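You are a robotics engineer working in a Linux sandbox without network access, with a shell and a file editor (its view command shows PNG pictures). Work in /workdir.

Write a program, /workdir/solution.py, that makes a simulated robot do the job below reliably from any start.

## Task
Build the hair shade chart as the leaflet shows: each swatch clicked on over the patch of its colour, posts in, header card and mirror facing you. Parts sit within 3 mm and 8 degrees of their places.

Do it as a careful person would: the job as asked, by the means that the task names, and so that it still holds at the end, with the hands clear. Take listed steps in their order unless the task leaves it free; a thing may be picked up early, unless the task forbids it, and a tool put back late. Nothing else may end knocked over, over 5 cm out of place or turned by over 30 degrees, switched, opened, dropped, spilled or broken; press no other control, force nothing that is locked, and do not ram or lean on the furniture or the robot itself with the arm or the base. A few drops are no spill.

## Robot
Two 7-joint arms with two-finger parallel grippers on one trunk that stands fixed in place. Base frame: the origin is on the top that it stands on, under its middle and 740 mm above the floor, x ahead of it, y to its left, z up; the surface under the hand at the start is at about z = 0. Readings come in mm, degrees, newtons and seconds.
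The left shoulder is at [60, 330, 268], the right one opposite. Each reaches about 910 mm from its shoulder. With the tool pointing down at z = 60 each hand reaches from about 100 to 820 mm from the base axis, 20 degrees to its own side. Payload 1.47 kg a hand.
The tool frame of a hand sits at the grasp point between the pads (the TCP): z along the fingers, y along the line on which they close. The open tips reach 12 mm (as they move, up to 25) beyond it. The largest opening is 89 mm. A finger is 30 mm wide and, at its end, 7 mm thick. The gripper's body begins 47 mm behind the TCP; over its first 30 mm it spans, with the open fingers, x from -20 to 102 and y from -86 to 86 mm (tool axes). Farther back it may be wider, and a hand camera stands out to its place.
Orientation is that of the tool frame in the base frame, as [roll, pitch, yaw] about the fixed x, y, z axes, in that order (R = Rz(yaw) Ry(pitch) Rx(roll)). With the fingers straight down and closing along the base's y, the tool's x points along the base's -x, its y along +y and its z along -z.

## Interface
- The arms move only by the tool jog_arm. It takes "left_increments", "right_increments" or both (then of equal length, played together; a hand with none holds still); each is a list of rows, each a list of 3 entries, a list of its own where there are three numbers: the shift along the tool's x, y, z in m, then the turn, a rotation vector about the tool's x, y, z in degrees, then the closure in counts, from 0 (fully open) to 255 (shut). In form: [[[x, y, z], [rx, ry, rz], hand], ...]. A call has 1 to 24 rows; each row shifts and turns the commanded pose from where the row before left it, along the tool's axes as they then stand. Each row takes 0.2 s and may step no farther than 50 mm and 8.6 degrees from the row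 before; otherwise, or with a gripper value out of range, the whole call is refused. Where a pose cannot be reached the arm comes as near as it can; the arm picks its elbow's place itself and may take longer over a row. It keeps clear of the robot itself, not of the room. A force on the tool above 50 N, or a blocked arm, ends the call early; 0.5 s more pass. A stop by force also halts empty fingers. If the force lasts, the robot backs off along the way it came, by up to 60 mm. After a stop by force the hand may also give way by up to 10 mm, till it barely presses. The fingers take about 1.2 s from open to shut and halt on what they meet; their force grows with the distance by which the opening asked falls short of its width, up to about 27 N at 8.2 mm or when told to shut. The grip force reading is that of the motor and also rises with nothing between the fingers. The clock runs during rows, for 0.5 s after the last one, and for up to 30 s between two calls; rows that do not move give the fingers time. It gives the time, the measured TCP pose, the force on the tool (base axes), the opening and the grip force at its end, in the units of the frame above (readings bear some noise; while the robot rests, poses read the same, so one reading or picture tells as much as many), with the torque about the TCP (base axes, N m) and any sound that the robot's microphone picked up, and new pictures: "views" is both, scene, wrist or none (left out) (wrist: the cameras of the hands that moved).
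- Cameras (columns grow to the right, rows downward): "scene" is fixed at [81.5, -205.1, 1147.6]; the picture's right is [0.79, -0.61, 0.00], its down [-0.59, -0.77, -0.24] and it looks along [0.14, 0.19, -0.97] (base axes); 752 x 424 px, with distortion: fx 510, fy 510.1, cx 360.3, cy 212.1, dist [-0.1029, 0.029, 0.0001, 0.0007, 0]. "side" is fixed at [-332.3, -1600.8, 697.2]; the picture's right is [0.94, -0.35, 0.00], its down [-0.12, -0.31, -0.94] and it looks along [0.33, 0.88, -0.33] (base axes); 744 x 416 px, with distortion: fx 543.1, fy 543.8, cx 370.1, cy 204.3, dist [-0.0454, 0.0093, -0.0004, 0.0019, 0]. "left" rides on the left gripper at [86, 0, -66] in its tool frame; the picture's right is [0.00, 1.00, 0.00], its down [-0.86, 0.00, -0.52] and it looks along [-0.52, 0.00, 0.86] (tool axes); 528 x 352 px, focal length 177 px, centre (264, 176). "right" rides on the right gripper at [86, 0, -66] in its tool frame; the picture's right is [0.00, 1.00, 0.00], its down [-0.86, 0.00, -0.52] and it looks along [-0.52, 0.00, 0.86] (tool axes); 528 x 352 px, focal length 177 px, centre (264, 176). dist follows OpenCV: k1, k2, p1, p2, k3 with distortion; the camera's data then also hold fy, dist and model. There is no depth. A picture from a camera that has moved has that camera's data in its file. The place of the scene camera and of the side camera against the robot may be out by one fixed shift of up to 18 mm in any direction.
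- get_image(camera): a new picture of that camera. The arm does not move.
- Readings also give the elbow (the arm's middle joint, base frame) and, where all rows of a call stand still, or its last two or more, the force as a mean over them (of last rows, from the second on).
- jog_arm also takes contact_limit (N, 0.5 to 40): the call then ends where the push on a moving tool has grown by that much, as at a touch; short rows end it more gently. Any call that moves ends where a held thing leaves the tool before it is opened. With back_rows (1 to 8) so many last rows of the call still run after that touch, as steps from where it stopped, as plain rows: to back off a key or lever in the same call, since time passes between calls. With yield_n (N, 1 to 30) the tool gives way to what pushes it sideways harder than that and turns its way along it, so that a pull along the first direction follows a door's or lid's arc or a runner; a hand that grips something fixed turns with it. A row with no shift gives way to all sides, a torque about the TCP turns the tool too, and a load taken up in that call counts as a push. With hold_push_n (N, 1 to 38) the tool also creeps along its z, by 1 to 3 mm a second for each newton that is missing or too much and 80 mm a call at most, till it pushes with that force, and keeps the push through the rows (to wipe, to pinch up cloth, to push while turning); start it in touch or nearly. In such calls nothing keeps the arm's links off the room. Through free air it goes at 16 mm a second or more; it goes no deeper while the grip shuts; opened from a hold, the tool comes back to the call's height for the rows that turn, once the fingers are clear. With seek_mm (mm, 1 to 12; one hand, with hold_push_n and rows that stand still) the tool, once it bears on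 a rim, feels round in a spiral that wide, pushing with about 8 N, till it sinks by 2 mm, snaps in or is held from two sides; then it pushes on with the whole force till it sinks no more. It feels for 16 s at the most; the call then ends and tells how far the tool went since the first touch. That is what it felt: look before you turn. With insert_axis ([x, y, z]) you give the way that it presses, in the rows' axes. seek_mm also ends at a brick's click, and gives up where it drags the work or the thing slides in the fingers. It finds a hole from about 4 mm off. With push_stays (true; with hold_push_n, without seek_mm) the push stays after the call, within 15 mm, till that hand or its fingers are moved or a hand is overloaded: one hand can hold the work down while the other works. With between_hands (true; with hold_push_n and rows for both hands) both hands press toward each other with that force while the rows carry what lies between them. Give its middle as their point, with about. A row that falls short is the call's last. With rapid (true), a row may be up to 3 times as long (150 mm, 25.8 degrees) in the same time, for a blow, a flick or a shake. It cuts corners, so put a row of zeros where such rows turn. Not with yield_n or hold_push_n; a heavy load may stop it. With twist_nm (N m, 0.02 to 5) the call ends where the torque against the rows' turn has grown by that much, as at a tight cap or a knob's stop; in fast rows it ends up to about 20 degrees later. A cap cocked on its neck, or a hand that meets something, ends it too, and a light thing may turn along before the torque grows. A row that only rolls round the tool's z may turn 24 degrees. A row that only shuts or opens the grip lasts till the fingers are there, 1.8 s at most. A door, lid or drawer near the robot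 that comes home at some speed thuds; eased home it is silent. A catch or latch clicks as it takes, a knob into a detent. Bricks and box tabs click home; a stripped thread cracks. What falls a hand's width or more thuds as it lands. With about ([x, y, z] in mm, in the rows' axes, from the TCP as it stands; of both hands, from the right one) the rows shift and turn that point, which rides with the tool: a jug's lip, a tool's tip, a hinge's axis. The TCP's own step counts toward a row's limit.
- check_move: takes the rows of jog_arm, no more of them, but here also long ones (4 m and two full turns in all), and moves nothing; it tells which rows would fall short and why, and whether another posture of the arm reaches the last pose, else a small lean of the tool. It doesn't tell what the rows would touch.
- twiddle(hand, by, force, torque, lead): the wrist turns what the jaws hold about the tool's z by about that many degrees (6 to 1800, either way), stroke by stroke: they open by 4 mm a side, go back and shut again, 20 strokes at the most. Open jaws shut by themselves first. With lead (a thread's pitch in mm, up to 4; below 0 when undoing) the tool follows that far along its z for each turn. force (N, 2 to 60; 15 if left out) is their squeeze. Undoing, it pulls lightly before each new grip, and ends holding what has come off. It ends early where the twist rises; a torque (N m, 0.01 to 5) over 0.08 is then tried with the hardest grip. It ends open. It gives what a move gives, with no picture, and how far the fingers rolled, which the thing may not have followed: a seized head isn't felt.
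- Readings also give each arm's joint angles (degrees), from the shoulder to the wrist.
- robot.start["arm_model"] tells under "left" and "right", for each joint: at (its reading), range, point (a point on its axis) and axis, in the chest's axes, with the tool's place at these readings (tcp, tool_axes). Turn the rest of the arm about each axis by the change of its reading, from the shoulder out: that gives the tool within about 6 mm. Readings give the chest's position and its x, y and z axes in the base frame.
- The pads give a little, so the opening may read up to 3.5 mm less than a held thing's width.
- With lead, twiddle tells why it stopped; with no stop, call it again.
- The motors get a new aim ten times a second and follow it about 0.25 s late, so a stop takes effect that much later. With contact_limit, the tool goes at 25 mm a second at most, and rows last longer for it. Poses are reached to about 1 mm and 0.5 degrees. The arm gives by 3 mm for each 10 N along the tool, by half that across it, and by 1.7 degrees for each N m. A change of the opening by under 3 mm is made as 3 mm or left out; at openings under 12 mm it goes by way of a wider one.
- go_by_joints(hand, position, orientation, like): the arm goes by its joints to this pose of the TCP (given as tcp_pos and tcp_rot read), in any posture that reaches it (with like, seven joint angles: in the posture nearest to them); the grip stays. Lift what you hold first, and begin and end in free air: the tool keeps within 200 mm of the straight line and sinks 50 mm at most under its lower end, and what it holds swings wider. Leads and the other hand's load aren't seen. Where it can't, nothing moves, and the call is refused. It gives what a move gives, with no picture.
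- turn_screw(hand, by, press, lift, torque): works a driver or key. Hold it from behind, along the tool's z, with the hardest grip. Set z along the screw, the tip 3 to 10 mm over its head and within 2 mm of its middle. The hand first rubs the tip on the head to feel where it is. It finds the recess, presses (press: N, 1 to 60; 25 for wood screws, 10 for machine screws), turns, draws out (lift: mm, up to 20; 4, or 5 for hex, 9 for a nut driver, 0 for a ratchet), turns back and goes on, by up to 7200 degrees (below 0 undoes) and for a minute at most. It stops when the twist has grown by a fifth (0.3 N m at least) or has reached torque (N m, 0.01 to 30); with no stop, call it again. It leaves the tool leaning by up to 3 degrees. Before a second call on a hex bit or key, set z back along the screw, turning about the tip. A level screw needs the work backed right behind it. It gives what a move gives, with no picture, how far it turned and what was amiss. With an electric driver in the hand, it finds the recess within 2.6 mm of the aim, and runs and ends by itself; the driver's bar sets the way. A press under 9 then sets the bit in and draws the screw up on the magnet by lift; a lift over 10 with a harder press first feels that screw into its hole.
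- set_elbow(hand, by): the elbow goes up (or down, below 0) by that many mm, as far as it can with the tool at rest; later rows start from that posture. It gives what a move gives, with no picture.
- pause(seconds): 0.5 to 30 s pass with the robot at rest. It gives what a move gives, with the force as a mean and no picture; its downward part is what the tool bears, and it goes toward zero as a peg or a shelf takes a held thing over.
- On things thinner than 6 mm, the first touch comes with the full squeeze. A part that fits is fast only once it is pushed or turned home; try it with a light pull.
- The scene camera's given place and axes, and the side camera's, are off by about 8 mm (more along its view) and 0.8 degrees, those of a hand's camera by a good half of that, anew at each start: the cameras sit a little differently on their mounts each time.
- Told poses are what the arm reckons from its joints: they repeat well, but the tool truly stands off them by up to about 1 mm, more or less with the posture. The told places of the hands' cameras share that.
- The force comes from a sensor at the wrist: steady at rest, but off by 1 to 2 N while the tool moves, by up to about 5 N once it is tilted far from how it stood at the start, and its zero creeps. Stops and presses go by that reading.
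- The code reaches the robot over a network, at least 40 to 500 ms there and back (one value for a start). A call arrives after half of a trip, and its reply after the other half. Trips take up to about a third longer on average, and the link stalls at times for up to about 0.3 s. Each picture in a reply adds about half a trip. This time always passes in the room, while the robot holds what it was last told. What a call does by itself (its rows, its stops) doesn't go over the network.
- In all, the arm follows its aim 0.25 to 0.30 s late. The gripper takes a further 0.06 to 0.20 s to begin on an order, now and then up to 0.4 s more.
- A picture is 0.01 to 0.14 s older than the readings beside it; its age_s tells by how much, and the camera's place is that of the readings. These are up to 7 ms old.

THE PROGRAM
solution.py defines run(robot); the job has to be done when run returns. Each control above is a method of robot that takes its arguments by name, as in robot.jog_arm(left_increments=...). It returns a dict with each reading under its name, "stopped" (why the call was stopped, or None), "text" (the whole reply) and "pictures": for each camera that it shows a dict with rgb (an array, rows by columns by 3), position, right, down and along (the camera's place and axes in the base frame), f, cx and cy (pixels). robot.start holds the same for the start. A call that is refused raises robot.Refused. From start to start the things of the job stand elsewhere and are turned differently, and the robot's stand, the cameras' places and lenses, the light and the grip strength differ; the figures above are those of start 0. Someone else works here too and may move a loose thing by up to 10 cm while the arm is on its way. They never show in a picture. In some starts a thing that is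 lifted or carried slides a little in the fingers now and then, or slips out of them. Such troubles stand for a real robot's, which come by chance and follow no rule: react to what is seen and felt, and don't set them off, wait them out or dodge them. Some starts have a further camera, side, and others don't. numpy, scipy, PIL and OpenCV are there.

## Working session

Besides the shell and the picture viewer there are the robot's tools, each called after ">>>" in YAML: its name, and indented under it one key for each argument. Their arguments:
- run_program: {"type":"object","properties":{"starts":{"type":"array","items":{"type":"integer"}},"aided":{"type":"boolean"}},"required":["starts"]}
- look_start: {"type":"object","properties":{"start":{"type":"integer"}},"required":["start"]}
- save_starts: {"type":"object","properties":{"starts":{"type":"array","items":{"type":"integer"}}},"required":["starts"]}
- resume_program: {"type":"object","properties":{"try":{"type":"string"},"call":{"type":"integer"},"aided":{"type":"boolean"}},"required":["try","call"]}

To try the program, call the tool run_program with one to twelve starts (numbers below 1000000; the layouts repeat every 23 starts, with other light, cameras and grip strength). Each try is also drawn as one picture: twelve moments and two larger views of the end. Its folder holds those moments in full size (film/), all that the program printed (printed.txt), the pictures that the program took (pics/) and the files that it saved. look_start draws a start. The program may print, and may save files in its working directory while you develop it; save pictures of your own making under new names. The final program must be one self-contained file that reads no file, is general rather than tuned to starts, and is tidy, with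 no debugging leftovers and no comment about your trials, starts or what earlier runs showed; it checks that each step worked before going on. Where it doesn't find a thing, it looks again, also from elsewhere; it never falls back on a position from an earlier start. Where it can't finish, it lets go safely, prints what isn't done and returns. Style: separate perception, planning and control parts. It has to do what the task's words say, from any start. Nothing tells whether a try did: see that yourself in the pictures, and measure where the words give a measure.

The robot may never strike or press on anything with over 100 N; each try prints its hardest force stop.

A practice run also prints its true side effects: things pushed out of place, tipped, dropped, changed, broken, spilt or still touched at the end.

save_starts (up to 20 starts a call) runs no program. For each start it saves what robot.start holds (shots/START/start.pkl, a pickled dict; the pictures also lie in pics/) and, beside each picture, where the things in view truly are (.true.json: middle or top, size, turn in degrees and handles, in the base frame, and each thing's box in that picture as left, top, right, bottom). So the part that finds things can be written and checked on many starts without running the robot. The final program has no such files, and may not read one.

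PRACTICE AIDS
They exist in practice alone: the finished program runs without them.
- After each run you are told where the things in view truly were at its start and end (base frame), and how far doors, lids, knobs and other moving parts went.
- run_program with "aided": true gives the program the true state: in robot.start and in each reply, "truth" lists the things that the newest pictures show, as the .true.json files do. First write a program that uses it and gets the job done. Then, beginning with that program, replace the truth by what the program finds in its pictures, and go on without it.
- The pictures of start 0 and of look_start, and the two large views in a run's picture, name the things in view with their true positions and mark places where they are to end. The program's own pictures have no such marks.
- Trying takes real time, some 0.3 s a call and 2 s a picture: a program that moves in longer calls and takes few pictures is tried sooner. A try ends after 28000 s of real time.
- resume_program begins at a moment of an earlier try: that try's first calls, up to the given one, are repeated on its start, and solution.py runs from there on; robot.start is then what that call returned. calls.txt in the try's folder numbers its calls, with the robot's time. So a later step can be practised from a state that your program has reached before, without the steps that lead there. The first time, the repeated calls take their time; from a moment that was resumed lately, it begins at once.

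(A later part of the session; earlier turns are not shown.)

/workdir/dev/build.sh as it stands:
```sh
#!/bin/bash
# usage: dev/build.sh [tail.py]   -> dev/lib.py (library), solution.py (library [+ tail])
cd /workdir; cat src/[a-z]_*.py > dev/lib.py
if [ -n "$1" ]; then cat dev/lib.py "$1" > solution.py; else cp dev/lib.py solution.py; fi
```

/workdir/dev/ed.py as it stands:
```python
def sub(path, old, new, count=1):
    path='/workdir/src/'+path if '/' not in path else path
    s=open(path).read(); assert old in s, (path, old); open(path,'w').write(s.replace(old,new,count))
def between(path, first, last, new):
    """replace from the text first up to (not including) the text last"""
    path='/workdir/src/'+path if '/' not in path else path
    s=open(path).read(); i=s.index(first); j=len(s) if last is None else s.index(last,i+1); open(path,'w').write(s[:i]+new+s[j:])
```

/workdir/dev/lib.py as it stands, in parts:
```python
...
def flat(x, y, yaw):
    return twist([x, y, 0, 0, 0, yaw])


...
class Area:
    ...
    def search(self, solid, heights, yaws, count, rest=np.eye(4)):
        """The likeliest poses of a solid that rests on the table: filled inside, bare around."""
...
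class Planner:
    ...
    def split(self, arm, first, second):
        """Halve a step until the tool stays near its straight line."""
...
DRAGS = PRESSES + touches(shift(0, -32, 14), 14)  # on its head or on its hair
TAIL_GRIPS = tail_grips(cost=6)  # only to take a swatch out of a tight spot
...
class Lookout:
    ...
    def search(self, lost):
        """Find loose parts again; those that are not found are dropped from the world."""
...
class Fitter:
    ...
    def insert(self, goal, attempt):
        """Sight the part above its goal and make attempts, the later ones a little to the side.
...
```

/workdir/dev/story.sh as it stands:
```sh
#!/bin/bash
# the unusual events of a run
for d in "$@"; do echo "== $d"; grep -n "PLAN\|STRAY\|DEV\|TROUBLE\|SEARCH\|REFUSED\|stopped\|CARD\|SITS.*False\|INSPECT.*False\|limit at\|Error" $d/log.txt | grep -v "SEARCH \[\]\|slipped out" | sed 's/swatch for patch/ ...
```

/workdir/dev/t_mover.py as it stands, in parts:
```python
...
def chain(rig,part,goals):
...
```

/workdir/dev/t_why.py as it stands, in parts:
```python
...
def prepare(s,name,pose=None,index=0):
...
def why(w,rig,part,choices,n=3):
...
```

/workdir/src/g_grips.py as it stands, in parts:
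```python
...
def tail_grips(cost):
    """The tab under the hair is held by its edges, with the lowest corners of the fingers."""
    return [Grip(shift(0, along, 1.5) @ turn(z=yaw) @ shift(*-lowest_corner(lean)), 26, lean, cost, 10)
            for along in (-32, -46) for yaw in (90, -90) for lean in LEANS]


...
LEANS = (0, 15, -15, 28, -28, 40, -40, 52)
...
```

```bash
cd /workdir && cat > /tmp/v.py <<'E'
import sys; sys.path.insert(0,'/workdir/dev')
from t_why import *
w,rig,part,goals=prepare(12,'brown',flat(124.8,395.4,159),0)
why(w,rig,part,TAIL_GRIPS,6); why(w,rig,part,DRAGS,3)
E
OMP_NUM_THREADS=1 python /tmp/v.py; cat dev/t_self2.py | head -40
```

```text
    left tool z [ 0.    0.64 -0.77] elbow -70 [32.5 23.6 18.9 19.3  1.6] {} slack 17.0 room 427.0
    left tool z [ 0.    0.64 -0.77] elbow -35 [32.5 23.6 18.9 19.3  1.6] {} slack 17.0 room 432.0
    left tool z [ 0.    0.64 -0.77] elbow 35 [32.5 23.6 18.9 19.3  1.6] {} slack 17.0 room 419.0
    left tool z [ 0.    0.64 -0.77] elbow -35 [46.2 37.  32.9 16.5  1.6] {'red': 5.9} slack 20.0 room 434.0
    left tool z [ 0.    0.64 -0.77] elbow 35 [46.2 37.  32.9 16.5  1.6] {'red': 5.9} slack 20.0 room 435.0
    left tool z [ 0.    0.64 -0.77] elbow 0 [46.2 37.  32.9 16.5  1.6] {'red': 5.9} slack 20.0 room 443.0
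    left tool z [ 0.45  0.45 -0.77] elbow 70 [19.6 27.5 22.2 23.2 13.4] {} slack 16.0 room 282.0
    left tool z [ 0.    0.64 -0.77] elbow -70 [34.3 26.3 21.  22.  13.4] {} slack 17.0 room 427.0
    left tool z [ 0.45  0.45 -0.77] elbow 35 [35.5 27.5 22.2 23.2 13.4] {} slack 16.0 room 407.0
from tlib import *
rows=[r for r in pickle.load(open('/tmp/self.pkl','rb')) if 'meet' in r[1]]
st=pickle.load(open('/workdir/shots/0/start.pkl','rb')); A={s:Arm(s,st) for s in('left','right')}
R=A['right']
# overlay all hand spheres at the boundary in (radius, z) and (x,y): the empty region is the keep-out
import matplotlib; matplotlib.use('Agg')
```

```bash
cd /workdir && cat > /tmp/e.py <<'E'
import sys; sys.path.insert(0,'/workdir/dev')
from ed import *
sub('g_grips.py',"for along in (-32, -46) for yaw in (90, -90) for lean in LEANS]","for along in (-32, -48) for yaw in (90, -90) for lean in LEANS + (-22, -35)]")
E
python /tmp/e.py && dev/build.sh dev/tail_log.py && cat > /tmp/v.py <<'E'
import sys; sys.path.insert(0,'/workdir/dev')
from t_why import *
from t_mover import chain
for s,n,pose,i in ((17,'purple',None,0),(11,'brown',None,0),(12,'brown',flat(124.8,395.4,159),0)):
    w,rig,part,goals=prepare(s,n,pose,i); t=time.time(); print(s,n,chain(rig,part,goals),round(time.time()-t))
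E
OMP_NUM_THREADS=1 python /tmp/v.py
```

```text
17 purple ['tail10', 'ok3'] 4
11 brown ['tail18', 'ok3'] 4
12 brown ['tail19', 'ok3'] 5
```

>>> run_program:
  starts: [104,106,108,17,11,20]

```text
start 104: the program ran to its end; ended at 871 s after 402 calls; force stops 0; side effects: none; picture: runs/028_start104/film.png
truly, at the start (base frame, mm): grooved post middle [381.0, -136.0, 52.0], turned -80.0 degrees; grooved post middle [346.0, -276.0, 52.0], turned 27.0 degrees; header card middle [415.0, 460.0, 47.0], turned -90.0 degrees; small mirror middle [243.0, -230.0, 47.0], turned 134.0 degrees; black hair swatch middle [20.0, -117.0, 9.0], turned 22.0 degrees; brown hair swatch middle [227.0, 390.0, 9.0], turned 133.0 degrees; gold hair swatch middle [300.0, -100.0, 9.0], turned -179.0 degrees; silver hair swatch middle [32.0, 434.0, 9.0], turned -20.0 degrees; purple hair swatch middle [437.0, -270.0, 9.0], turned -49.0 degrees; red hair swatch middle [206.0, 593.0, 9.0], turned 68.0 degrees; orange hair swatch middle [32.0, 214.0, 9.0], turned 120.0 degrees; pink hair swatch middle [327.0, -387.0, 9.0], turned -77.0 degrees; leaflet middle [592.0, 164.0, 133.0], turned -84.0 degrees; sealed tint gloves carton middle [630.0, -400.0, 45.0], turned -82.0 degrees
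truly, at the end (base frame, mm): grooved post middle [387.0, 253.0, 58.0], turned -90.0 degrees; grooved post middle [387.0, 28.0, 58.0], turned 90.0 degrees; header card middle [387.0, 140.0, 84.0], turned -90.0 degrees; small mirror middle [265.0, 26.0, 53.0], turned -91.0 degrees; black hair swatch middle [300.0, 240.0, 27.0], turned -89.0 degrees; brown hair swatch middle [300.0, 186.0, 27.0], turned -90.0 degrees; gold hair swatch middle [300.0, 132.0, 27.0], turned -90.0 degrees; silver hair swatch middle [300.0, 78.0, 27.0], turned -90.0 degrees; purple hair swatch middle [208.0, 240.0, 27.0], turned -90.0 degrees; red hair swatch middle [208.0, 186.0, 27.0], turned -90.0 degrees; orange hair swatch middle [208.0, 132.0, 27.0], turned -90.0 degrees; pink hair swatch middle [208.0, 78.0, 27.0], turned -90.0 degrees; leaflet middle [592.0, 164.0, 133.0], turned -84.0 degrees
The chart is built.

start 106: the program ran to its end; ended at 571 s after 313 calls; force stops 0; side effects: none; picture: runs/028_start106/film.png
truly, at the start (base frame, mm): grooved post middle [479.0, -119.0, 52.0], turned -180.0 degrees; grooved post middle [438.0, -173.0, 52.0], turned 16.0 degrees; header card middle [465.0, 410.0, 47.0], turned -90.0 degrees; small mirror middle [390.0, -345.0, 47.0], turned 117.0 degrees; black hair swatch middle [328.0, -123.0, 9.0], turned -60.0 degrees; brown hair swatch middle [120.0, 150.0, 9.0], turned 9.0 degrees; gold hair swatch middle [348.0, -444.0, 9.0], turned 27.0 degrees; silver hair swatch middle [283.0, 492.0, 9.0], turned -82.0 degrees; purple hair swatch middle [146.0, -84.0, 9.0], turned -7.0 degrees; red hair swatch middle [154.0, 248.0, 9.0], turned -136.0 degrees; orange hair swatch middle [311.0, 415.0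, 9.0], turned -29.0 degrees; pink hair swatch middle [378.0, -245.0, 9.0], turned -77.0 degrees; leaflet middle [641.0, 26.0, 133.0], turned -83.0 degrees; sealed tint gloves carton middle [680.0, -450.0, 45.0], turned -82.0 degrees; sealed cotton pads carton middle [680.0, -730.0, 45.0], turned -89.0 degrees
truly, at the end (base frame, mm): grooved post middle [437.0, 203.0, 58.0], turned -90.0 degrees; grooved post middle [437.0, -22.0, 58.0], turned 90.0 degrees; header card middle [437.0, 89.0, 84.0], turned -90.0 degrees; small mirror middle [315.0, -24.0, 53.0], turned -90.0 degrees; black hair swatch middle [350.0, 190.0, 27.0], turned -90.0 degrees; brown hair swatch middle [350.0, 136.0, 27.0], turned -90.0 degrees; gold hair swatch middle [350.0, 82.0, 27.0], turned -90.0 degrees; silver hair swatch middle [350.0, 28.0, 27.0], turned -90.0 degrees; purple hair swatch middle [258.0, 190.0, 27.0], turned -90.0 degrees; red hair swatch middle [258.0, 136.0, 27.0], turned -90.0 degrees; orange hair swatch middle [258.0, 82.0, 27.0], turned -90.0 degrees; pink hair swatch middle [258.0, 28.0, 27.0], turned -90.0 degrees; leaflet middle [641.0, 26.0, 133.0], turned -83.0 degrees
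The chart is built.

start 108: the program ran to its end; ended at 605 s after 320 calls; force stops 0; side effects: none; picture: runs/028_start108/film.png
truly, at the start (base frame, mm): grooved post middle [358.0, -185.0, 52.0], turned -48.0 degrees; grooved post middle [326.0, -479.0, 52.0], turned -11.0 degrees; header card middle [465.0, 310.0, 47.0], turned -90.0 degrees; small mirror middle [385.0, -400.0, 47.0], turned -41.0 degrees; black hair swatch middle [503.0, -392.0, 9.0], turned 143.0 degrees; brown hair swatch middle [342.0, 211.0, 9.0], turned -46.0 degrees; gold hair swatch middle [278.0, -242.0, 9.0], turned 146.0 degrees; silver hair swatch middle [367.0, 309.0, 9.0], turned -30.0 degrees; purple hair swatch middle [536.0, -535.0, 9.0], turned 55.0 degrees; red hair swatch middle [258.0, 459.0, 9.0], turned 137.0 degrees; orange hair swatch middle [246.0, 199.0, 9.0], turned 102.0 degrees; pink hair swatch middle [130.0, -90.0, 9.0], turned -118.0 degrees; leaflet middle [596.0, -66.0, 133.0], turned -94.0 degrees
truly, at the end (base frame, mm): grooved post middle [437.0, 103.0, 58.0], turned 90.0 degrees; grooved post middle [437.0, -122.0, 58.0], turned -90.0 degrees; header card middle [437.0, -10.0, 84.0], turned -90.0 degrees; small mirror middle [315.0, -123.0, 53.0], turned -90.0 degrees; black hair swatch middle [350.0, 90.0, 27.0], turned -90.0 degrees; brown hair swatch middle [350.0, 36.0, 27.0], turned -90.0 degrees; gold hair swatch middle [351.0, -18.0, 27.0], turned -90.0 degrees; silver hair swatch middle [351.0, -72.0, 27.0], turned -90.0 degrees; purple hair swatch middle [258.0, 90.0, 27.0], turned -90.0 degrees; red hair swatch middle [258.0, 36.0, 27.0], turned -90.0 degrees; orange hair swatch middle [259.0, -18.0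, 27.0], turned -90.0 degrees; pink hair swatch middle [259.0, -72.0, 27.0], turned -90.0 degrees; leaflet middle [596.0, -66.0, 133.0], turned -94.0 degrees
The chart is built.

start 17: the program ran to its end; ended at 825 s after 391 calls; force stops 0; side effects: none; picture: runs/028_start17/film.png
truly, at the start (base frame, mm): grooved post middle [215.0, -436.0, 52.0], turned 5.0 degrees; grooved post middle [458.0, -463.0, 52.0], turned -31.0 degrees; header card middle [465.0, 310.0, 47.0], turned -90.0 degrees; small mirror middle [174.0, -183.0, 47.0], turned 142.0 degrees; black hair swatch middle [66.0, -178.0, 9.0], turned 130.0 degrees; brown hair swatch middle [390.0, 192.0, 9.0], turned 146.0 degrees; gold hair swatch middle [311.0, -256.0, 9.0], turned -171.0 degrees; silver hair swatch middle [307.0, 307.0, 9.0], turned -29.0 degrees; purple hair swatch middle [167.0, -307.0, 9.0], turned 104.0 degrees; red hair swatch middle [558.0, 374.0, 9.0], turned -96.0 degrees; orange hair swatch middle [603.0, 266.0, 9.0], turned -119.0 degrees; pink hair swatch middle [300.0, -378.0, 9.0], turned -35.0 degrees; leaflet middle [627.0, -40.0, 133.0], turned -81.0 degrees; sealed tint gloves carton middle [680.0, -550.0, 45.0], turned -82.0 degrees
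truly, at the end (base frame, mm): grooved post middle [437.0, 102.0, 58.0], turned 90.0 degrees; grooved post middle [438.0, -122.0, 58.0], turned 90.0 degrees; header card middle [437.0, -10.0, 84.0], turned -90.0 degrees; small mirror middle [316.0, -123.0, 53.0], turned -90.0 degrees; black hair swatch middle [350.0, 90.0, 27.0], turned -90.0 degrees; brown hair swatch middle [350.0, 36.0, 27.0], turned -90.0 degrees; gold hair swatch middle [351.0, -18.0, 27.0], turned -90.0 degrees; silver hair swatch middle [351.0, -72.0, 27.0], turned -89.0 degrees; purple hair swatch middle [258.0, 90.0, 27.0], turned -90.0 degrees; red hair swatch middle [258.0, 36.0, 27.0], turned -90.0 degrees; orange hair swatch middle [259.0, -18.0, 27.0], turned -90.0 degrees; pink hair swatch middle [259.0, -72.0, 27.0], turned -90.0 degrees; leaflet middle [627.0, -40.0, 133.0], turned -81.0 degrees
The chart is built.

start 11: the program ran to its end; ended at 684 s after 360 calls; force stops 0; side effects: none; picture: runs/028_start11/film.png
truly, at the start (base frame, mm): grooved post middle [168.0, -6.0, 52.0], turned 134.0 degrees; grooved post middle [472.0, 11.0, 52.0], turned -27.0 degrees; header card middle [465.0, 510.0, 47.0], turned -90.0 degrees; small mirror middle [543.0, -89.0, 47.0], turned -39.0 degrees; black hair swatch middle [174.0, -191.0, 9.0], turned -166.0 degrees; brown hair swatch middle [86.0, 458.0, 9.0], turned 171.0 degrees; gold hair swatch middle [134.0, 109.0, 9.0], turned 138.0 degrees; silver hair swatch middle [278.0, 500.0, 9.0], turned -122.0 degrees; purple hair swatch middle [432.0, -185.0, 9.0], turned -106.0 degrees; red hair swatch middle [89.0, 589.0, 9.0], turned -79.0 degrees; orange hair swatch middle [361.0, 584.0, 9.0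], turned -174.0 degrees; pink hair swatch middle [267.0, -22.0, 9.0], turned 35.0 degrees; leaflet middle [615.0, 225.0, 133.0], turned -92.0 degrees
truly, at the end (base frame, mm): grooved post middle [437.0, 78.0, 58.0], turned -90.0 degrees; grooved post middle [437.0, 302.0, 58.0], turned 90.0 degrees; header card middle [437.0, 190.0, 84.0], turned -90.0 degrees; small mirror middle [315.0, 76.0, 53.0], turned -90.0 degrees; black hair swatch middle [350.0, 290.0, 27.0], turned -90.0 degrees; brown hair swatch middle [351.0, 236.0, 27.0], turned -91.0 degrees; gold hair swatch middle [350.0, 182.0, 27.0], turned -90.0 degrees; silver hair swatch middle [350.0, 128.0, 27.0], turned -90.0 degrees; purple hair swatch middle [258.0, 290.0, 27.0], turned -90.0 degrees; red hair swatch middle [258.0, 236.0, 27.0], turned -90.0 degrees; orange hair swatch middle [258.0, 182.0, 27.0], turned -90.0 degrees; pink hair swatch middle [258.0, 128.0, 27.0], turned -90.0 degrees; leaflet middle [615.0, 225.0, 133.0], turned -92.0 degrees
The chart is built.

start 20: the program ran to its end; ended at 1028 s after 471 calls; force stops 0; side effects: none; picture: runs/028_start20/film.png
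truly, at the start (base frame, mm): grooved post middle [529.0, -381.0, 52.0], turned 113.0 degrees; grooved post middle [300.0, -222.0, 52.0], turned -161.0 degrees; header card middle [365.0, 310.0, 47.0], turned -90.0 degrees; small mirror middle [205.0, -181.0, 47.0], turned 67.0 degrees; black hair swatch middle [312.0, -289.0, 9.0], turned 82.0 degrees; brown hair swatch middle [531.0, 248.0, 9.0], turned 141.0 degrees; gold hair swatch middle [434.0, -472.0, 9.0], turned -4.0 degrees; silver hair swatch middle [240.0, 351.0, 9.0], turned -53.0 degrees; purple hair swatch middle [47.0, -91.0, 9.0], turned -4.0 degrees; red hair swatch middle [59.0, 165.0, 9.0], turned -71.0 degrees; orange hair swatch middle [436.0, 196.0, 9.0], turned -145.0 degrees; pink hair swatch middle [77.0, -218.0, 9.0], turned 171.0 degrees; leaflet middle [517.0, -91.0, 133.0], turned -102.0 degrees; sealed tint gloves carton middle [580.0, -550.0, 45.0], turned -82.0 degrees
truly, at the end (base frame, mm): grooved post middle [338.0, -122.0, 58.0], turned -90.0 degrees; grooved post middle [337.0, 102.0, 58.0], turned 90.0 degrees; header card middle [337.0, -10.0, 84.0], turned -90.0 degrees; small mirror middle [215.0, -124.0, 53.0], turned -89.0 degrees; black hair swatch middle [250.0, 90.0, 27.0], turned -90.0 degrees; brown hair swatch middle [251.0, 36.0, 27.0], turned -90.0 degrees; gold hair swatch middle [250.0, -18.0, 27.0], turned -90.0 degrees; silver hair swatch middle [251.0, -72.0, 27.0], turned -90.0 degrees; purple hair swatch middle [159.0, 90.0, 27.0], turned -89.0 degrees; red hair swatch middle [159.0, 36.0, 27.0], turned -90.0 degrees; orange hair swatch middle [159.0, -18.0, 27.0], turned -90.0 degrees; pink hair swatch middle [158.0, -72.0, 27.0], turned -90.0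 degrees; leaflet middle [517.0, -91.0, 133.0], turned -102.0 degrees
The chart is built.
```

```bash
cd /workdir && W=140 dev/story.sh runs/028_* | grep -v "CARD \["; grep -h "hold_push_n': 24" runs/028_*/log.txt | sed "s/.*hold_push_n.: 24//" | sed 's/[-0-9.]\+/N/g' | sort | uniq -c; grep -h -B2 -A3 "hold_push_n': 24" runs/028_start106/log.txt | sed -n 1,14p | cut -c1-190; grep -h -A14 TAIL runs/028_start17/log.txt | cut -c1-170; python - <<'E'
import re,glob,numpy as np
F=[]
for f in glob.glob('/workdir/runs/028_*/log.txt'):
    L=open(f).read().split('\n')
    for i,l in enumerate(L):
        if "hold_push_n': 24" in l:
            g=lambda l:np.array(re.search(r'F \[(.*?)\]',l).group(1).split(),float)
            F.append(np.r_[g(L[i-1]),g(l)])
F=np.array(F); print(len(F),np.abs(F).max(0),np.median(np.abs(F),0))
E
```

```text
== runs/028_start104
56:PLAN sw 1 [ 11.2 -95.    0. ] h22.0 t0.0 left grip 26 lean 14 14  c2.6 -> [108.5 -70.9   0.1] h22.0 t0.0
73:REFUSED it found no way there; nothing moved [  40.1 -272.8  723. ] (array([-144.6,  -40.2,   -1.3,   90.2,   -3.1,  100. ,    2.8]), arr
82:PLAN sw 1 [108.5 -70.9   0.1] h22.0 t0.0 left grip 26 lean 0 0  c6.6 -> [325.2 240.4  18. ] h-89.9 t0.0
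114:PLAN sw 2 [208.6 373.5   0. ] h134.1 t0.0 left grip 26 lean 28 28  c11.6 -> [280.  369.3   0.1] h134.1 t0.0
127:PLAN sw 2 [280.  369.3   0.1] h134.1 t0.0 right grip 26 lean 14 14  c3.4 -> [325.3 186.4  18. ] h-89.9 t0.0
175:PLAN sw 4 [ 39.  459.2   0. ] h-19.4 t0.0 left grip 0 lean 40 40 DRAG c14.3 -> [  8.4 533.1   0. ] h-19.4 t0.0
186:SEARCH ['sw 4']
198:STRAY sw 4 [ 18.2 498.4   0. ] h-28.0 t0.0 [0.0, 0.0, 1.0] 0.67 
208:STRAY sw 4 [ 18.9 497.9   0. ] h-28.6 t0.0 [0.0, 0.0, 1.0] 0.61 
246:STRAY sw 4 [ 20.6 498.4  -0.8] h-26.9 t16.1 [0.27, -0.05, 0.96] 0.7 
256:STRAY sw 4 [ 18.  498.2   0. ] h-27.9 t0.0 [0.0, 0.0, 1.0] 0.69 
469:PLAN header card [413.7 462.7   4.2] h-89.9 t0.6 left grip 5 lean 0 0  c0.9 -> [387.3 140.4  41.5] h-89.9 t0.0
== runs/028_start106
24:TROUBLE there is no clear way for the right arm
64:TROUBLE the fingers did not close on the sw 1
69:SEARCH ['sw 1']
81:STRAY sw 1 [ 263.5 -140.3    0. ] h-65.5 t0.0 [0.0, 0.0, 1.0] 0.91 
366:PLAN header card [469.9 408.9   3.7] h-90.0 t3.0 left grip 5 lean 2 0  c1.0 -> [436.8  90.   41.5] h-90.0 t0.0
== runs/028_start108
149:  #110 220s go l [409.4 280.  141.3] w 0.0   stopped (left hand): the held thing left the tool; the commanded pose  
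150:TROUBLE the left arm was stopped on its way
155:SEARCH ['sw 4']
166:STRAY sw 4 [403.7 289.6   0. ] h-32.2 t0.0 [0.0, 0.0, 1.0] 0.92 
257:SEARCH ['sw 7']
268:STRAY sw 7 [222.1 192.3   0. ] h101.2 t0.0 [0.0, 0.0, 1.0] 0.84 
375:PLAN header card [469.9 308.1   3.7] h-90.1 t3.2 left grip 5 lean 3 0  c1.0 -> [437.  -10.7  41.5] h-90.0 t0.0
== runs/028_start11
28:TROUBLE there is no clear way for the left arm
88:PLAN sw 2 [ 80.6 435.    0. ] h170.5 t0.0 left grip 26 lean 28 28 TAIL c17.6 -> [277.7 386.5   0. ] h170.5 t0.0
96:TROUBLE the fingers did not close on the sw 2
101:SEARCH ['sw 2']
112:STRAY sw 2 [ 82.2 432.6   0. ] h170.5 t0.0 [0.0, 0.0, 1.0] 0.95 
113:PLAN sw 2 [ 82.2 432.6   0. ] h170.5 t0.0 left grip 0 lean 40 40 DRAG c18.1 -> [138.8 489.2   0. ] h170.5 t0.0
124:SEARCH ['sw 2']
135:STRAY sw 2 [106.3 454.2   0. ] h171.6 t0.0 [0.0, 0.0, 1.0] 0.83 
136:PLAN sw 2 [106.3 454.2   0. ] h171.6 t0.0 left grip 26 lean 28 28  c16.1 -> [278.1 386.4   0. ] h171.6 t0.0
426:PLAN header card [464.5 510.5   4. ] h-89.7 t0.5 left grip 5 lean 0 0  c1.1 -> [437.2 190.4  41.5] h-90.0 t0.0
== runs/028_start17
18:TROUBLE there is no clear way for the right arm
165:PLAN sw 5 [ 144.7 -310.8    0. ] h102.8 t0.0 left grip 26 lean 22 21 TAIL c11.0 -> [ 265.9 -251.5    0.1] h102.8 t0.0
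181:SEARCH ['sw 5']
194:REFUSED it found no way there; nothing moved [ 118.3 -223.2  267.5] (array([ 29.1, -15.1,   0.6, 105.1,   0.3,  89.9,  -0.2]), array([  
196:REFUSED it found no way there; nothing moved [ 118.3 -223.2  267.5] (array([ 57.9,  -6.5,   0.5, 109.8,  -6.8,  67.5, -72.5]), array([  
198:REFUSED it found no way there; nothing moved [ 118.3 -223.2  267.5] (array([  65. ,   -2.3,    7.6,  112.4,  -10. ,   55.9, -108.9]), ar
202:TROUBLE the left arm cannot get to where it should
206:REFUSED it found no way there; nothing moved [ 118.3 -223.2  267.5] (array([  9.9, -39.9,   0.1,  89.9,   0.1, 100. ,  -0.3]), array([ 8
208:REFUSED it found no way there; nothing moved [ 118.3 -223.2  267.5] (array([ 47.2, -50.5,   0.7, 121.8,  -5.3, 102.8, -18. ]), array([ 8
210:REFUSED it found no way there; nothing moved [ 118.3 -223.2  267.5] (array([ 65.6, -55.7,   1.3, 137.6,  -8. , 104.2, -27.5]), array([ 8
216:STRAY sw 5 [ 167.5 -268.2   14. ] h-97.2 t89.4 [-1.0, 0.0, -0.01] 0.82 
227:STRAY sw 5 [ 167.9 -268.    13.2] h-32.2 t89.9 [-1.0, -0.0, -0.0] 0.84 
228:PLAN sw 5 [ 167.9 -268.    13.2] h-32.2 t89.9 left grip 18 lean 45 34  c34.7 -> [ 291.9 -236.3   15.1] h-167.2 t90.0
242:SEARCH ['sw 5']
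253:STRAY sw 5 [ 293.7 -235.2   12.2] h-165.8 t89.6 [-0.01, -1.0, -0.01] 0.78 
263:STRAY sw 5 [ 294.  -235.4   12.3] h-165.9 t89.8 [-0.03, -1.0, -0.0] 0.77 
264:PLAN sw 5 [ 294.  -235.4   12.3] h-165.9 t89.8 left grip 26 lean 15 40  c20.3 -> [ 413.4 -260.5    7.5] h-165.9 t35.0
277:SEARCH ['sw 5']
288:STRAY sw 5 [ 414.4 -260.7    0. ] h-165.9 t0.0 [0.0, 0.0, 1.0] 0.88 
460:PLAN header card [465.  309.5   4. ] h-90.0 t0.1 left grip 5 lean 0 0  c1.0 -> [437.4  -9.5  41.5] h-90.0 t0.0
== runs/028_start20
29:TROUBLE there is no clear way for the right arm
33:TROUBLE there is no clear way for the right arm
194:PLAN sw 5 [ 49.2 -66.6   0. ] h-3.8 t0.0 left grip 26 lean 0 0 TAIL c7.0 -> [ 51.3 -87.6   0.1] h-3.8 t0.0
204:TROUBLE the fingers did not close on the sw 5
209:SEARCH ['sw 5']
220:STRAY sw 5 [ 51.6 -66.3   0. ] h-3.5 t0.0 [0.0, 0.0, 1.0] 0.74 
230:STRAY sw 5 [ 51.8 -66.3   0. ] h-3.7 t0.0 [0.0, 0.0, 1.0] 0.8 
231:PLAN sw 5 [ 51.8 -66.3   0. ] h-3.7 t0.0 left grip 26 lean 0 0 TAIL c7.0 -> [ 51.3 -87.6   0.1] h-3.7 t0.0
239:TROUBLE the fingers did not close on the sw 5
244:SEARCH ['sw 5']
257:STRAY sw 5 [ 53.1 -66.4   0. ] h-3.6 t0.0 [0.0, 0.0, 1.0] 0.76 
273:STRAY sw 5 [ 52.7 -66.2   0. ] h-3.3 t0.0 [0.0, 0.0, 1.0] 0.81 
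274:PLAN sw 5 [ 52.7 -66.2   0. ] h-3.3 t0.0 left grip 26 lean 14 14 TAIL c8.6 -> [ 51.1 -87.6   0.1] h-3.3 t0.0
289:PLAN sw 5 [ 51.1 -87.6   0.1] h-3.3 t0.0 left grip 26 lean 14 14  c12.5 -> [183.7  90.   18. ] h-90.0 t0.0
298:TROUBLE the fingers did not close on the sw 5
303:SEARCH ['sw 5']
326:STRAY sw 5 [ -14.6 -110.6    0. ] h-24.6 t0.0 [0.0, 0.0, 1.0] 0.82 
336:TROUBLE there is no clear way for the left arm
337:SEARCH ['sw 5']
362:STRAY sw 5 [ -14.9 -111.1    0. ] h-24.4 t0.0 [0.0, 0.0, 1.0] 0.78 
386:STRAY sw 5 [ -14.8 -110.9    0. ] h-24.6 t0.0 [0.0, 0.0, 1.0] 0.76 
480:REFUSED it found no way there; nothing moved [176.4 -72.  102.5] (array([ 83.4,  19.4,   7.6, 129.5,  30.1,   4.1, 140.9]), array([ 84.6
562:PLAN header card [367.1 310.1   4. ] h-90.0 t1.2 right grip 5 lean 15 14  c3.3 -> [337.6 -10.   41.5] h-90.0 t0.0
      2 , 'seek_mm': N}   {'right hand out of reach, approached as far as the arm can': 'row N (row N: the arm is stretched; short by N mm and N degrees)', 'the right ': [N
      1 , 'seek_mm': N}   {'the left ': [N, N, N]}
     15 , 'seek_mm': N}  row N: it sank and bears again, or is held from two sides; the command {'the left ': [N, N, N], 'heard': 'snap'}
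     12 , 'seek_mm': N}  row N: it sank and bears again, or is held from two sides; the command {'the right ': [N, N, N], 'heard': 'snap'}
      1 , 'seek_mm': N}  row N: it sank and bears again, or is held from two sides; the command {'the right ': [N, N, N]}
      1 }   
     21 }   {'heard': 'snap'}
  #70 146s jo l [375.4 189.6  57.2] F [ 0.   0.3 -0.1] T [-0.05, 0.0, -0.01] w 26.1 {'contact_limit': 5.0}   
  #71 148s jo l [375.8 189.3  51.6] F [-0.7  0.8  1.5] T [-0.08, 0.04, -0.01] w 26.1 {'contact_limit': 5.0}  row 5: the force on the tool changed by as much as was asked; the comm 
  #72 151s jo l [375.2 189.7  46.4] F [ 0.5 -0.3  1. ] T [0.02, -0.01, -0.01] w 26.1 {'hold_push_n': 24, 'seek_mm': 4}  row 8: it sank and bears again, or is held from two sides; the command
  #73 152s jo l [375.2 189.7  46.3] F [-0.2  0.1  0.1] T [-0.01, -0.04, 0.0] w 34.3    
  #74 154s jo l [374.9 189.9 146.9] F [-0.3  0.1  0.1] T [-0.01, -0.03, -0.01] w 34.3    
  #75 picture 27 left [469.8 186.9 219.4]
--
  #88 180s jo r [371.9 136.3  59. ] F [ 0.1 -0.1 -0.2] T [0.03, 0.01, 0.0] w 26.1 {'contact_limit': 5.0}   
  #89 182s jo r [371.6 136.2  55. ] F [-0.2  0.4  0.1] T [0.0, 0.01, -0.01] w 26.1 {'contact_limit': 5.0}  row 5: the force on the tool changed by as much as was asked; the comm 
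  #90 185s jo r [371.2 136.6  49.6] F [-0.2  0.3  1. ] T [0.03, 0.03, -0.01] w 26.1 {'hold_push_n': 24, 'seek_mm': 4}  row 8: it sank and bears again, or is held from two sides; the command 
  #91 186s jo r [371.2 136.6  49.5] F [ 0.3  0.1 -0.1] T [-0.02, 0.03, -0.01] w 34.3    
  #92 188s jo r [371.1 136.6 146.4] F [0.3 0.1 0. ] T [-0.01, 0.04, -0.02] w 34.3    
  #93 picture 30 right [437.6 139.9 238. ]
--
PLAN swatch for patch 5 [ 144.7 -310.8    0. ] h102.8 t0.0 left grip 26 lean 22 21 TAIL cost 11.0 = g9.4 p0.0 q0.0 -> [ 265.9 -251.5    0.1] h102.8 t0.0
  #122 271s jo l [ 60.2  76.2 630.4] F [ 0.9  0.2 -0.4] T [-0.04, 0.12, -0.1] w 37.2    
  #123 274s go r [ 311.  -285.2  629.6] F [ 1.6 -0.8 -0.1] T [0.13, 0.2, 0.1] w 34.5    
  #124 276s go l [ 201.9 -252.7  205.6] F [ 1.3  0.6 -0.3] T [-0.06, 0.17, -0.01] w 37.2    
  #125 277s go l [ 171.8 -304.7  146.2] F [ 0.5  0.1 -0.2] T [0.0, 0.09, -0.03] w 37.2    
  #126 picture 34 left [ 268.2 -282.5  169.3]
     fit [-1.2  2.5  0.   0.   0.   0.6] 0.92
  #127 279s jo l [ 169.4 -306.4  145.8] F [ 0.6  0.1 -0.4] T [0.0, 0.12, -0.03] w 37.2    
  #128 284s jo l [ 169.3 -305.8   30.5] F [ 0.6  0.3 -0.4] T [-0.03, 0.11, -0.02] w 37.2 {'contact_limit': 5.0}   
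  #129 286s jo l [ 169.3 -305.7   30.7] F [ 0.5  0.3 -0.1] T [-0.01, 0.11, -0.03] w 26.1    
  #130 287s jo l [ 169.5 -305.9   83. ] F [ 0.7  0.3 -0.3] T [-0.04, 0.12, -0.03] w 0.0   row 4: the held thing left the tool; the commanded pose is now the mea 
TROUBLE the swatch for patch 5 slipped out
TROUBLE the swatch for patch 5 slipped out
TROUBLE the swatch for patch 5 slipped out
  #131 289s jo l [ 169.5 -305.8   82.8] F [ 0.7  0.3 -0.4] T [-0.02, 0.13, -0.03] w 33.9    
53 [ 2.9  1.9  3.9  8.4 13.7 26.2] [0.3 0.4 0.3 1.3 0.9 1.8]
```

```bash
cd /workdir && sed -n '92,99p' runs/028_start11/log.txt | cut -c1-150; sed -n '200,206p;236,240p;274,298p' runs/028_start20/log.txt | cut -c1-150; grep -n -B3 -A8 "out of reach" runs/028_*/log.txt | cut -c1-260; grep -n -B4 -A8 "hold_push_n': 24} *$" runs/028_*/log.txt | cut -c1-200
```

```text
     fit [-0.5  1.   0.   0.   0.   0. ] 0.94
  #72 145s jo l [ 88.3 480.  144.7] F [0.4 0.1 0.4] T [-0.01, 0.04, -0.01] w 37.6    
  #73 150s jo l [ 88.9 480.3  31.1] F [0.6 0.4 0.9] T [-0.01, 0.06, -0.01] w 37.6 {'contact_limit': 5.0}   
  #74 151s jo l [ 89.1 481.   32.7] F [ 0.5 -0.3  5.5] T [0.06, 0.06, -0.01] w 14.0    
TROUBLE the fingers did not close on the swatch for patch 2
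TROUBLE the swatch for patch 2 slipped out
TROUBLE the swatch for patch 2 slipped out
  #75 153s jo l [ 89.3 480.8  32.3] F [ 0.5 -0.1  0.5] T [0.02, 0.07, -0.03] w 34.0    
     fit [-1.1  1.1  0.   0.   0.   0.3] 0.64
  #149 332s jo l [  45.1 -113.7  147.5] F [ 0.8  0.4 -0.2] T [-0.05, 0.12, 0.0] w 37.2    
  #150 338s jo l [  45.8 -112.7   26.6] F [ 0.6  0.5 -0.5] T [-0.07, 0.08, 0.0] w 37.2 {'contact_limit': 5.0}   
  #151 339s jo l [  44.9 -114.2   28.4] F [0.6 0.8 3. ] T [-0.1, 0.06, -0.01] w 19.2    
TROUBLE the fingers did not close on the swatch for patch 5
TROUBLE the swatch for patch 5 slipped out
TROUBLE the swatch for patch 5 slipped out
  #170 389s jo l [ 49.3 -97.  147.6] F [ 0.4  0.7 -0.3] T [-0.09, 0.06, -0.01] w 36.0    
  #171 394s jo l [ 49.3 -96.6  27.1] F [ 0.5  0.8 -0.2] T [-0.11, 0.06, -0.01] w 36.0 {'contact_limit': 5.0}   
  #172 396s jo l [ 49.3 -97.6  28.4] F [0.4 0.6 2.7] T [-0.1, 0.04, -0.01] w 20.4    
TROUBLE the fingers did not close on the swatch for patch 5
TROUBLE the swatch for patch 5 slipped out
PLAN swatch for patch 5 [ 52.7 -66.2   0. ] h-3.3 t0.0 left grip 26 lean 14 14 TAIL cost 8.6 = g7.6 p0.0 q0.0 -> [ 51.1 -87.6   0.1] h-3.3 t0.0
  #196 454s jo l [309.6 285.5 629.5] F [ 0.5  0.4 -0.2] T [-0.04, 0.06, -0.04] w 36.5    
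  #197 457s go r [ 60.4 -75.7 629.4] F [-0.5  0.9 -0.3] T [-0.11, -0.05, -0.04] w 88.8    
  #198 460s go l [324.9   8.1 414.9] F [0.7 0.6 0. ] T [-0.08, 0.11, -0.02] w 36.5    
  #199 462s go l [ 50.4 -88.9 146.8] F [ 0.6  0.6 -0.4] T [-0.05, 0.09, 0.03] w 36.5    
  #200 picture 53 left [  44.7 -195.4  198.6]
     fit [-1.   0.5  0.   0.   0.   0.2] 0.77
  #201 464s jo l [ 50.3 -89.2 147. ] F [ 0.7  0.5 -0.3] T [-0.05, 0.09, 0.02] w 36.5    
  #202 469s jo l [ 50.9 -89.4  30.3] F [ 0.6  0.2 -0.3] T [-0.01, 0.08, 0.02] w 36.5 {'contact_limit': 5.0}   
  #203 470s jo l [ 50.9 -89.5  30.5] F [0.5 0.6 0.2] T [-0.08, 0.08, 0.02] w 25.9    
  #204 472s jo l [ 50.6 -89.5  82.3] F [ 0.5  0.5 -0.4] T [-0.05, 0.07, 0.02] w 25.9    
  #205 473s go l [  50.5 -111.7   82.1] F [ 0.7  0.3 -0.3] T [-0.03, 0.09, 0.03] w 25.9    
  #206 476s jo l [  49.9 -112.4   30.4] F [0.7 0.3 0.6] T [-0.07, 0.09, 0.02] w 25.9 {'contact_limit': 3}  row 2: the force on the tool changed by as 
  #207 478s jo l [  49.9 -112.3   30.3] F [ 0.8  0.6 -0.1] T [-0.07, 0.12, 0.02] w 34.3    
  #208 479s jo l [  50.1 -110.5  146.2] F [ 1.   0.7 -0.2] T [-0.1, 0.14, 0.02] w 34.3    
PLAN swatch for patch 5 [ 51.1 -87.6   0.1] h-3.3 t0.0 left grip 26 lean 14 14  cost 12.5 = g1.6 p0.0 q9.9 -> [183.7  90.   18. ] h-90.0 t0.0
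  #209 482s jo l [  50.1 -110.9  147.1] F [ 0.8  0.6 -0.1] T [-0.07, 0.12, 0.03] w 41.3    
  #210 485s go l [400.3 132.9 395.1] F [ 0.6  0.9 -0.2] T [-0.14, 0.08, -0.01] w 41.3    
  #211 488s go l [ 51.1 -91.6 146. ] F [ 0.8  0.5 -0.3] T [-0.05, 0.12, 0.03] w 41.3    
  #212 picture 54 left [  45.4 -196.9  197.6]
     fit [ 0.3  0.1  0.   0.   0.  -0.1] 0.79
  #213 490s jo l [ 51.  -91.8 146.9] F [ 0.7  0.4 -0.3] T [-0.04, 0.1, 0.03] w 41.3    
  #214 495s jo l [ 51.5 -91.3  31.7] F [ 0.3  0.3 -0.1] T [-0.02, 0.03, 0.01] w 41.3 {'contact_limit': 5.0}   
  #215 497s jo l [ 51.5 -91.2  31.7] F [ 0.4  0.3 -0.3] T [-0.02, 0.05, 0.02] w 0.0    
TROUBLE the fingers did not close on the swatch for patch 5
runs/028_start11/log.txt-171-   board offset [-0.8 -0.9 -0.2 -0.   0.  -0. ]
runs/028_start11/log.txt-172-   board offset [ 0.3  0.9 -0.  -0.   0.   0. ]
runs/028_start11/log.txt-173-   in hand 2 [ -0.9  -0.3   7.7   0.1 -27.2  -0.4] 0.86 
runs/028_start11/log.txt:174:  #129 273s jo r [384.8 234.9  80.8] F [ 0.6  0.2 -0.5] T [-0.03, 0.09, 0.02] w 26.0 {'contact_limit': 5.0}   {'right hand out of reach, approached as far as the arm can': 'row 3 (row 3: the arm is stretched; short by 3.0 mm and 2.
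runs/028_start11/log.txt:175:  #130 274s jo r [384.3 232.7  78.5] F [ 0.8  0.4 -0.7] T [-0.07, 0.12, 0.04] w 26.0 {'contact_limit': 5.0}   {'right hand out of reach, approached as far as the arm can': 'row 2 (row 2: the arm is stretched; short by 3.0 mm and 1.
runs/028_start11/log.txt:176:  #131 286s jo r [383.5 236.   60.4] F [1.9 0.9 5. ] T [-0.06, 0.2, 0.03] w 26.0 {'hold_push_n': 24, 'seek_mm': 4}   {'right hand out of reach, approached as far as the arm can': 'row 8 (row 8: the arm is stretched; short by 0.0 mm
runs/028_start11/log.txt-177-  #132 288s go r [384.1 235.6  60.5] F [-0.1  1.1  0.3] T [0.01, 0.14, 0.0] w 26.0    
runs/028_start11/log.txt:178:  #133 288s jo r [384.4 234.   62.3] F [ 0.6  0.4 -0.5] T [-0.05, 0.09, 0.02] w 26.0    {'right hand out of reach, approached as far as the arm can': 'row 1 (row 1: the arm is stretched; short by 13.0 mm and 4.0 degrees)'}
runs/028_start11/log.txt-179-  #134 picture 36 right [343.7 235.4 163.9]
runs/028_start11/log.txt-180-  #135 picture 37 left [352.1 465.  207.8]
runs/028_start11/log.txt-181-   board offset [-1.  -1.1  0.  -0.  -0.  -0. ]
runs/028_start11/log.txt-182-   board offset [ 0.4  1.   0.1 -0.  -0.   0. ]
runs/028_start11/log.txt-183-   in hand 2 [ -2.6  -0.2   8.5   0.2 -19.4  -0.8] 0.81 
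runs/028_start11/log.txt:184:  #136 290s jo r [384.6 234.1  62.6] F [ 0.5  0.4 -0.7] T [-0.05, 0.08, 0.03] w 26.0 {'contact_limit': 5.0}   {'right hand out of reach, approached as far as the arm can': 'row 1 (row 1: the arm is stretched; short by 5.0 mm and 4.
runs/028_start11/log.txt-185-  #137 291s jo r [384.2 233.4  62.1] F [0.6 0.6 0.1] T [-0.02, 0.1, 0.02] w 26.0 {'contact_limit': 5.0}  row 4: the force on the tool changed by as much as was asked; the comm 
runs/028_start11/log.txt:186:  #138 301s jo r [385.8 235.4  56.9] F [2.8 4.  4.1] T [0.04, 0.25, 0.05] w 26.0 {'hold_push_n': 24, 'seek_mm': 4}   {'right hand out of reach, approached as far as the arm can': 'row 8 (row 8: the arm is stretched; short by 0.0 mm
runs/028_start11/log.txt-187-  #139 302s go r [385.8 235.4  56.8] F [1.2 1.9 0. ] T [0.0, 0.11, 0.05] w 26.0    
runs/028_start11/log.txt-188-  #140 304s jo r [386.5 235.4  53.4] F [-3.6 -5.9 23.5] T [-0.27, 0.33, 0.04] w 26.0 {'hold_push_n': 24}   {'heard': 'snap'}
runs/028_start11/log.txt-189-  #141 305s go r [386.5 235.4  53.4] F [-1.7 -0.5  1.7] T [-0.03, 0.04, 0.0] w 26.0    
runs/028_start11/log.txt-190-  #142 306s jo r [386.7 235.2  52.9] F [ 0.7  0.4 -0.4] T [-0.06, 0.11, 0.04] w 34.4    
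runs/028_start11/log.txt:191:  #143 308s jo r [384.5 234.  100.4] F [ 0.8  0.2 -0.4] T [-0.03, 0.13, 0.02] w 34.4    {'right hand out of reach, approached as far as the arm can': 'row 3 (row 3: the arm is stretched; short by 25.0 mm and 0.0 degrees)'}
runs/028_start11/log.txt-192-  #144 picture 38 right [344.8 233.6 202.9]
runs/028_start11/log.txt-193-   board offset [-0.8 -1.2 -0.1 -0.  -0.  -0. ]
runs/028_start11/log.txt-194-     fit [-0.1  0.3 -0.   0.9  0.1 -0.6] 0.89
runs/028_start11/log.txt-195-SITS swatch for patch 2 True
runs/028_start11/log.txt-196-SEARCH []
runs/028_start11/log.txt-197-PLAN swatch for patch 3 [118.4  90.3   0. ] h138.1 t0.0 right grip 26 lean 0 0  cost 1.1 = g0.0 p0.0 q0.0 -> [375.2 182.3  18. ] h-90.0 t0.0
runs/028_start11/log.txt-198-  #145 310s jo r [384.6 234.1 100.5] F [ 0.4  0.3 -0.3] T [-0.04, 0.07, 0.03] w 41.2    
runs/028_start11/log.txt-199-  #146 311s go l [351.3 363.6 276.5] F [ 1.1 -0.2  0.3] T [-0.02, 0.13, -0.09] w 88.8    
--
runs/028_start17/log.txt-197-  #146 320s go l [ 243.6 -161.2  299.3] F [ 0.9  0.3 -0.4] T [-0.05, 0.1, -0.05] w 88.5    
runs/028_start17/log.txt-198-REFUSED it found no way there; nothing moved [ 118.3 -223.2  267.5] (array([  65. ,   -2.3,    7.6,  112.4,  -10. ,   55.9, -108.9]), array([  86.9,    1.9,    0. ,  115. ,  -14. ,   44.3, -144.6]), array([43.4, 40.4, 39.7, 42.2, 4
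runs/028_start17/log.txt-199-  #147 326s jo l [ 147.1 -213.9  274. ] F [ 0.9  0.  -0.5] T [-0.02, 0.11, -0.06] w 88.5    
runs/028_start17/log.txt:200:  #148 329s jo l [ 130.  -219.2  270.2] F [ 0.9 -0.1 -0.3] T [0.01, 0.11, -0.06] w 88.5    {'left hand out of reach, approached as far as the arm can': 'row 5 (row 5: the arm would meet the other arm; short by 5.0 mm and 2.0 degree
runs/028_start17/log.txt-201-  #149 332s jo l [ 244.  -160.4  300.4] F [ 1.   0.  -0.3] T [0.0, 0.12, -0.05] w 88.5    
runs/028_start17/log.txt-202-TROUBLE the left arm cannot get to where it should
runs/028_start17/log.txt-203-  #150 333s go r [  91.8 -127.8  690.5] F [0.1 1.4 0.2] T [-0.17, 0.03, 0.01] w 88.8    
runs/028_start17/log.txt-204-  #151 335s go r [ 310.3 -285.7  630.3] F [ 1.5 -0.8 -0.3] T [0.15, 0.18, 0.09] w 88.8    
runs/028_start17/log.txt-205-  #152 338s go l [400.5 133.9 396. ] F [ 0.9  0.  -0.3] T [0.01, 0.14, -0.02] w 88.5    
runs/028_start17/log.txt-206-REFUSED it found no way there; nothing moved [ 118.3 -223.2  267.5] (array([  9.9, -39.9,   0.1,  89.9,   0.1, 100. ,  -0.3]), array([ 87.6, -61. ,   0. , 153.2, -12. , 106.1, -33.9]), array([145.4, 134.9, 105.9,  76.6,  51.9,  35.
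runs/028_start17/log.txt-207-  #153 340s go r [ 216.1 -191.7  442. ] F [ 0.6  0.  -0.1] T [0.05, 0.09, 0.02] w 88.8    
runs/028_start17/log.txt-208-REFUSED it found no way there; nothing moved [ 118.3 -223.2  267.5] (array([ 47.2, -50.5,   0.7, 121.8,  -5.3, 102.8, -18. ]), array([ 87.6, -61. ,   0. , 153.2, -12. , 106.1, -33.9]), array([79.3, 65.1, 52.9, 43.1, 36. , 31.9, 13.
runs/028_start20/log.txt-97-  #78 178s jo l [281.3  90.8  59.9] F [-0.3  0.7  0. ] T [-0.11, -0.05, 0.04] w 25.9 {'contact_limit': 5.0}   
runs/028_start20/log.txt-98-  #79 180s jo l [283.1  90.5  55.3] F [ 2.  -1.  -0.9] T [-0.14, -0.15, 0.06] w 25.9 {'contact_limit': 5.0}  row 5: the force on the tool changed by as much as was asked; t
runs/028_start20/log.txt-99-  #80 197s jo l [284.4  90.3  50.8] F [ 1.6 -0.4  5.2] T [-0.24, 0.02, 0.08] w 25.9 {'hold_push_n': 24, 'seek_mm': 4}   {'the left ': [0.9, 0.2, -0.3]}
runs/028_start20/log.txt-100-  #81 198s go l [284.3  90.3  51.6] F [-0.9 -0.6  2.9] T [-0.21, 0.04, 0.08] w 25.9    
runs/028_start20/log.txt:101:  #82 201s jo l [284.9  90.4  51. ] F [-5.8  6.2 25.1] T [-0.17, 0.21, 0.06] w 25.9 {'hold_push_n': 24}   
runs/028_start20/log.txt-102-  #83 202s go l [284.7  90.1  51.5] F [-0.4  1.   3.7] T [-0.13, -0.01, 0.07] w 25.9    
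runs/028_start20/log.txt-103-  #84 203s jo l [281.1  91.3 101. ] F [-0.1  0.9 -0.3] T [-0.12, 0.0, 0.05] w 25.9    
runs/028_start20/log.txt-104-  #85 picture 27 left [398.5  91.2 120.6]
runs/028_start20/log.txt-105-  #86 picture 28 right [ 250.3 -147.   211.6]
runs/028_start20/log.txt-106-   board offset [ 0.7  0.6  0.2 -0.  -0.1  0.1]
runs/028_start20/log.txt-107-   board offset [-0.9  0.1  0.1  0.   0.   0. ]
runs/028_start20/log.txt-108-   in hand 2 [ 1.7  0.1 -2.3 -0.   3.9  0. ] 0.81 
runs/028_start20/log.txt-109-  #87 206s jo l [280.4  91.   58.9] F [0.  1.1 0. ] T [-0.16, -0.01, 0.08] w 25.9 {'contact_limit': 5.0}   
```

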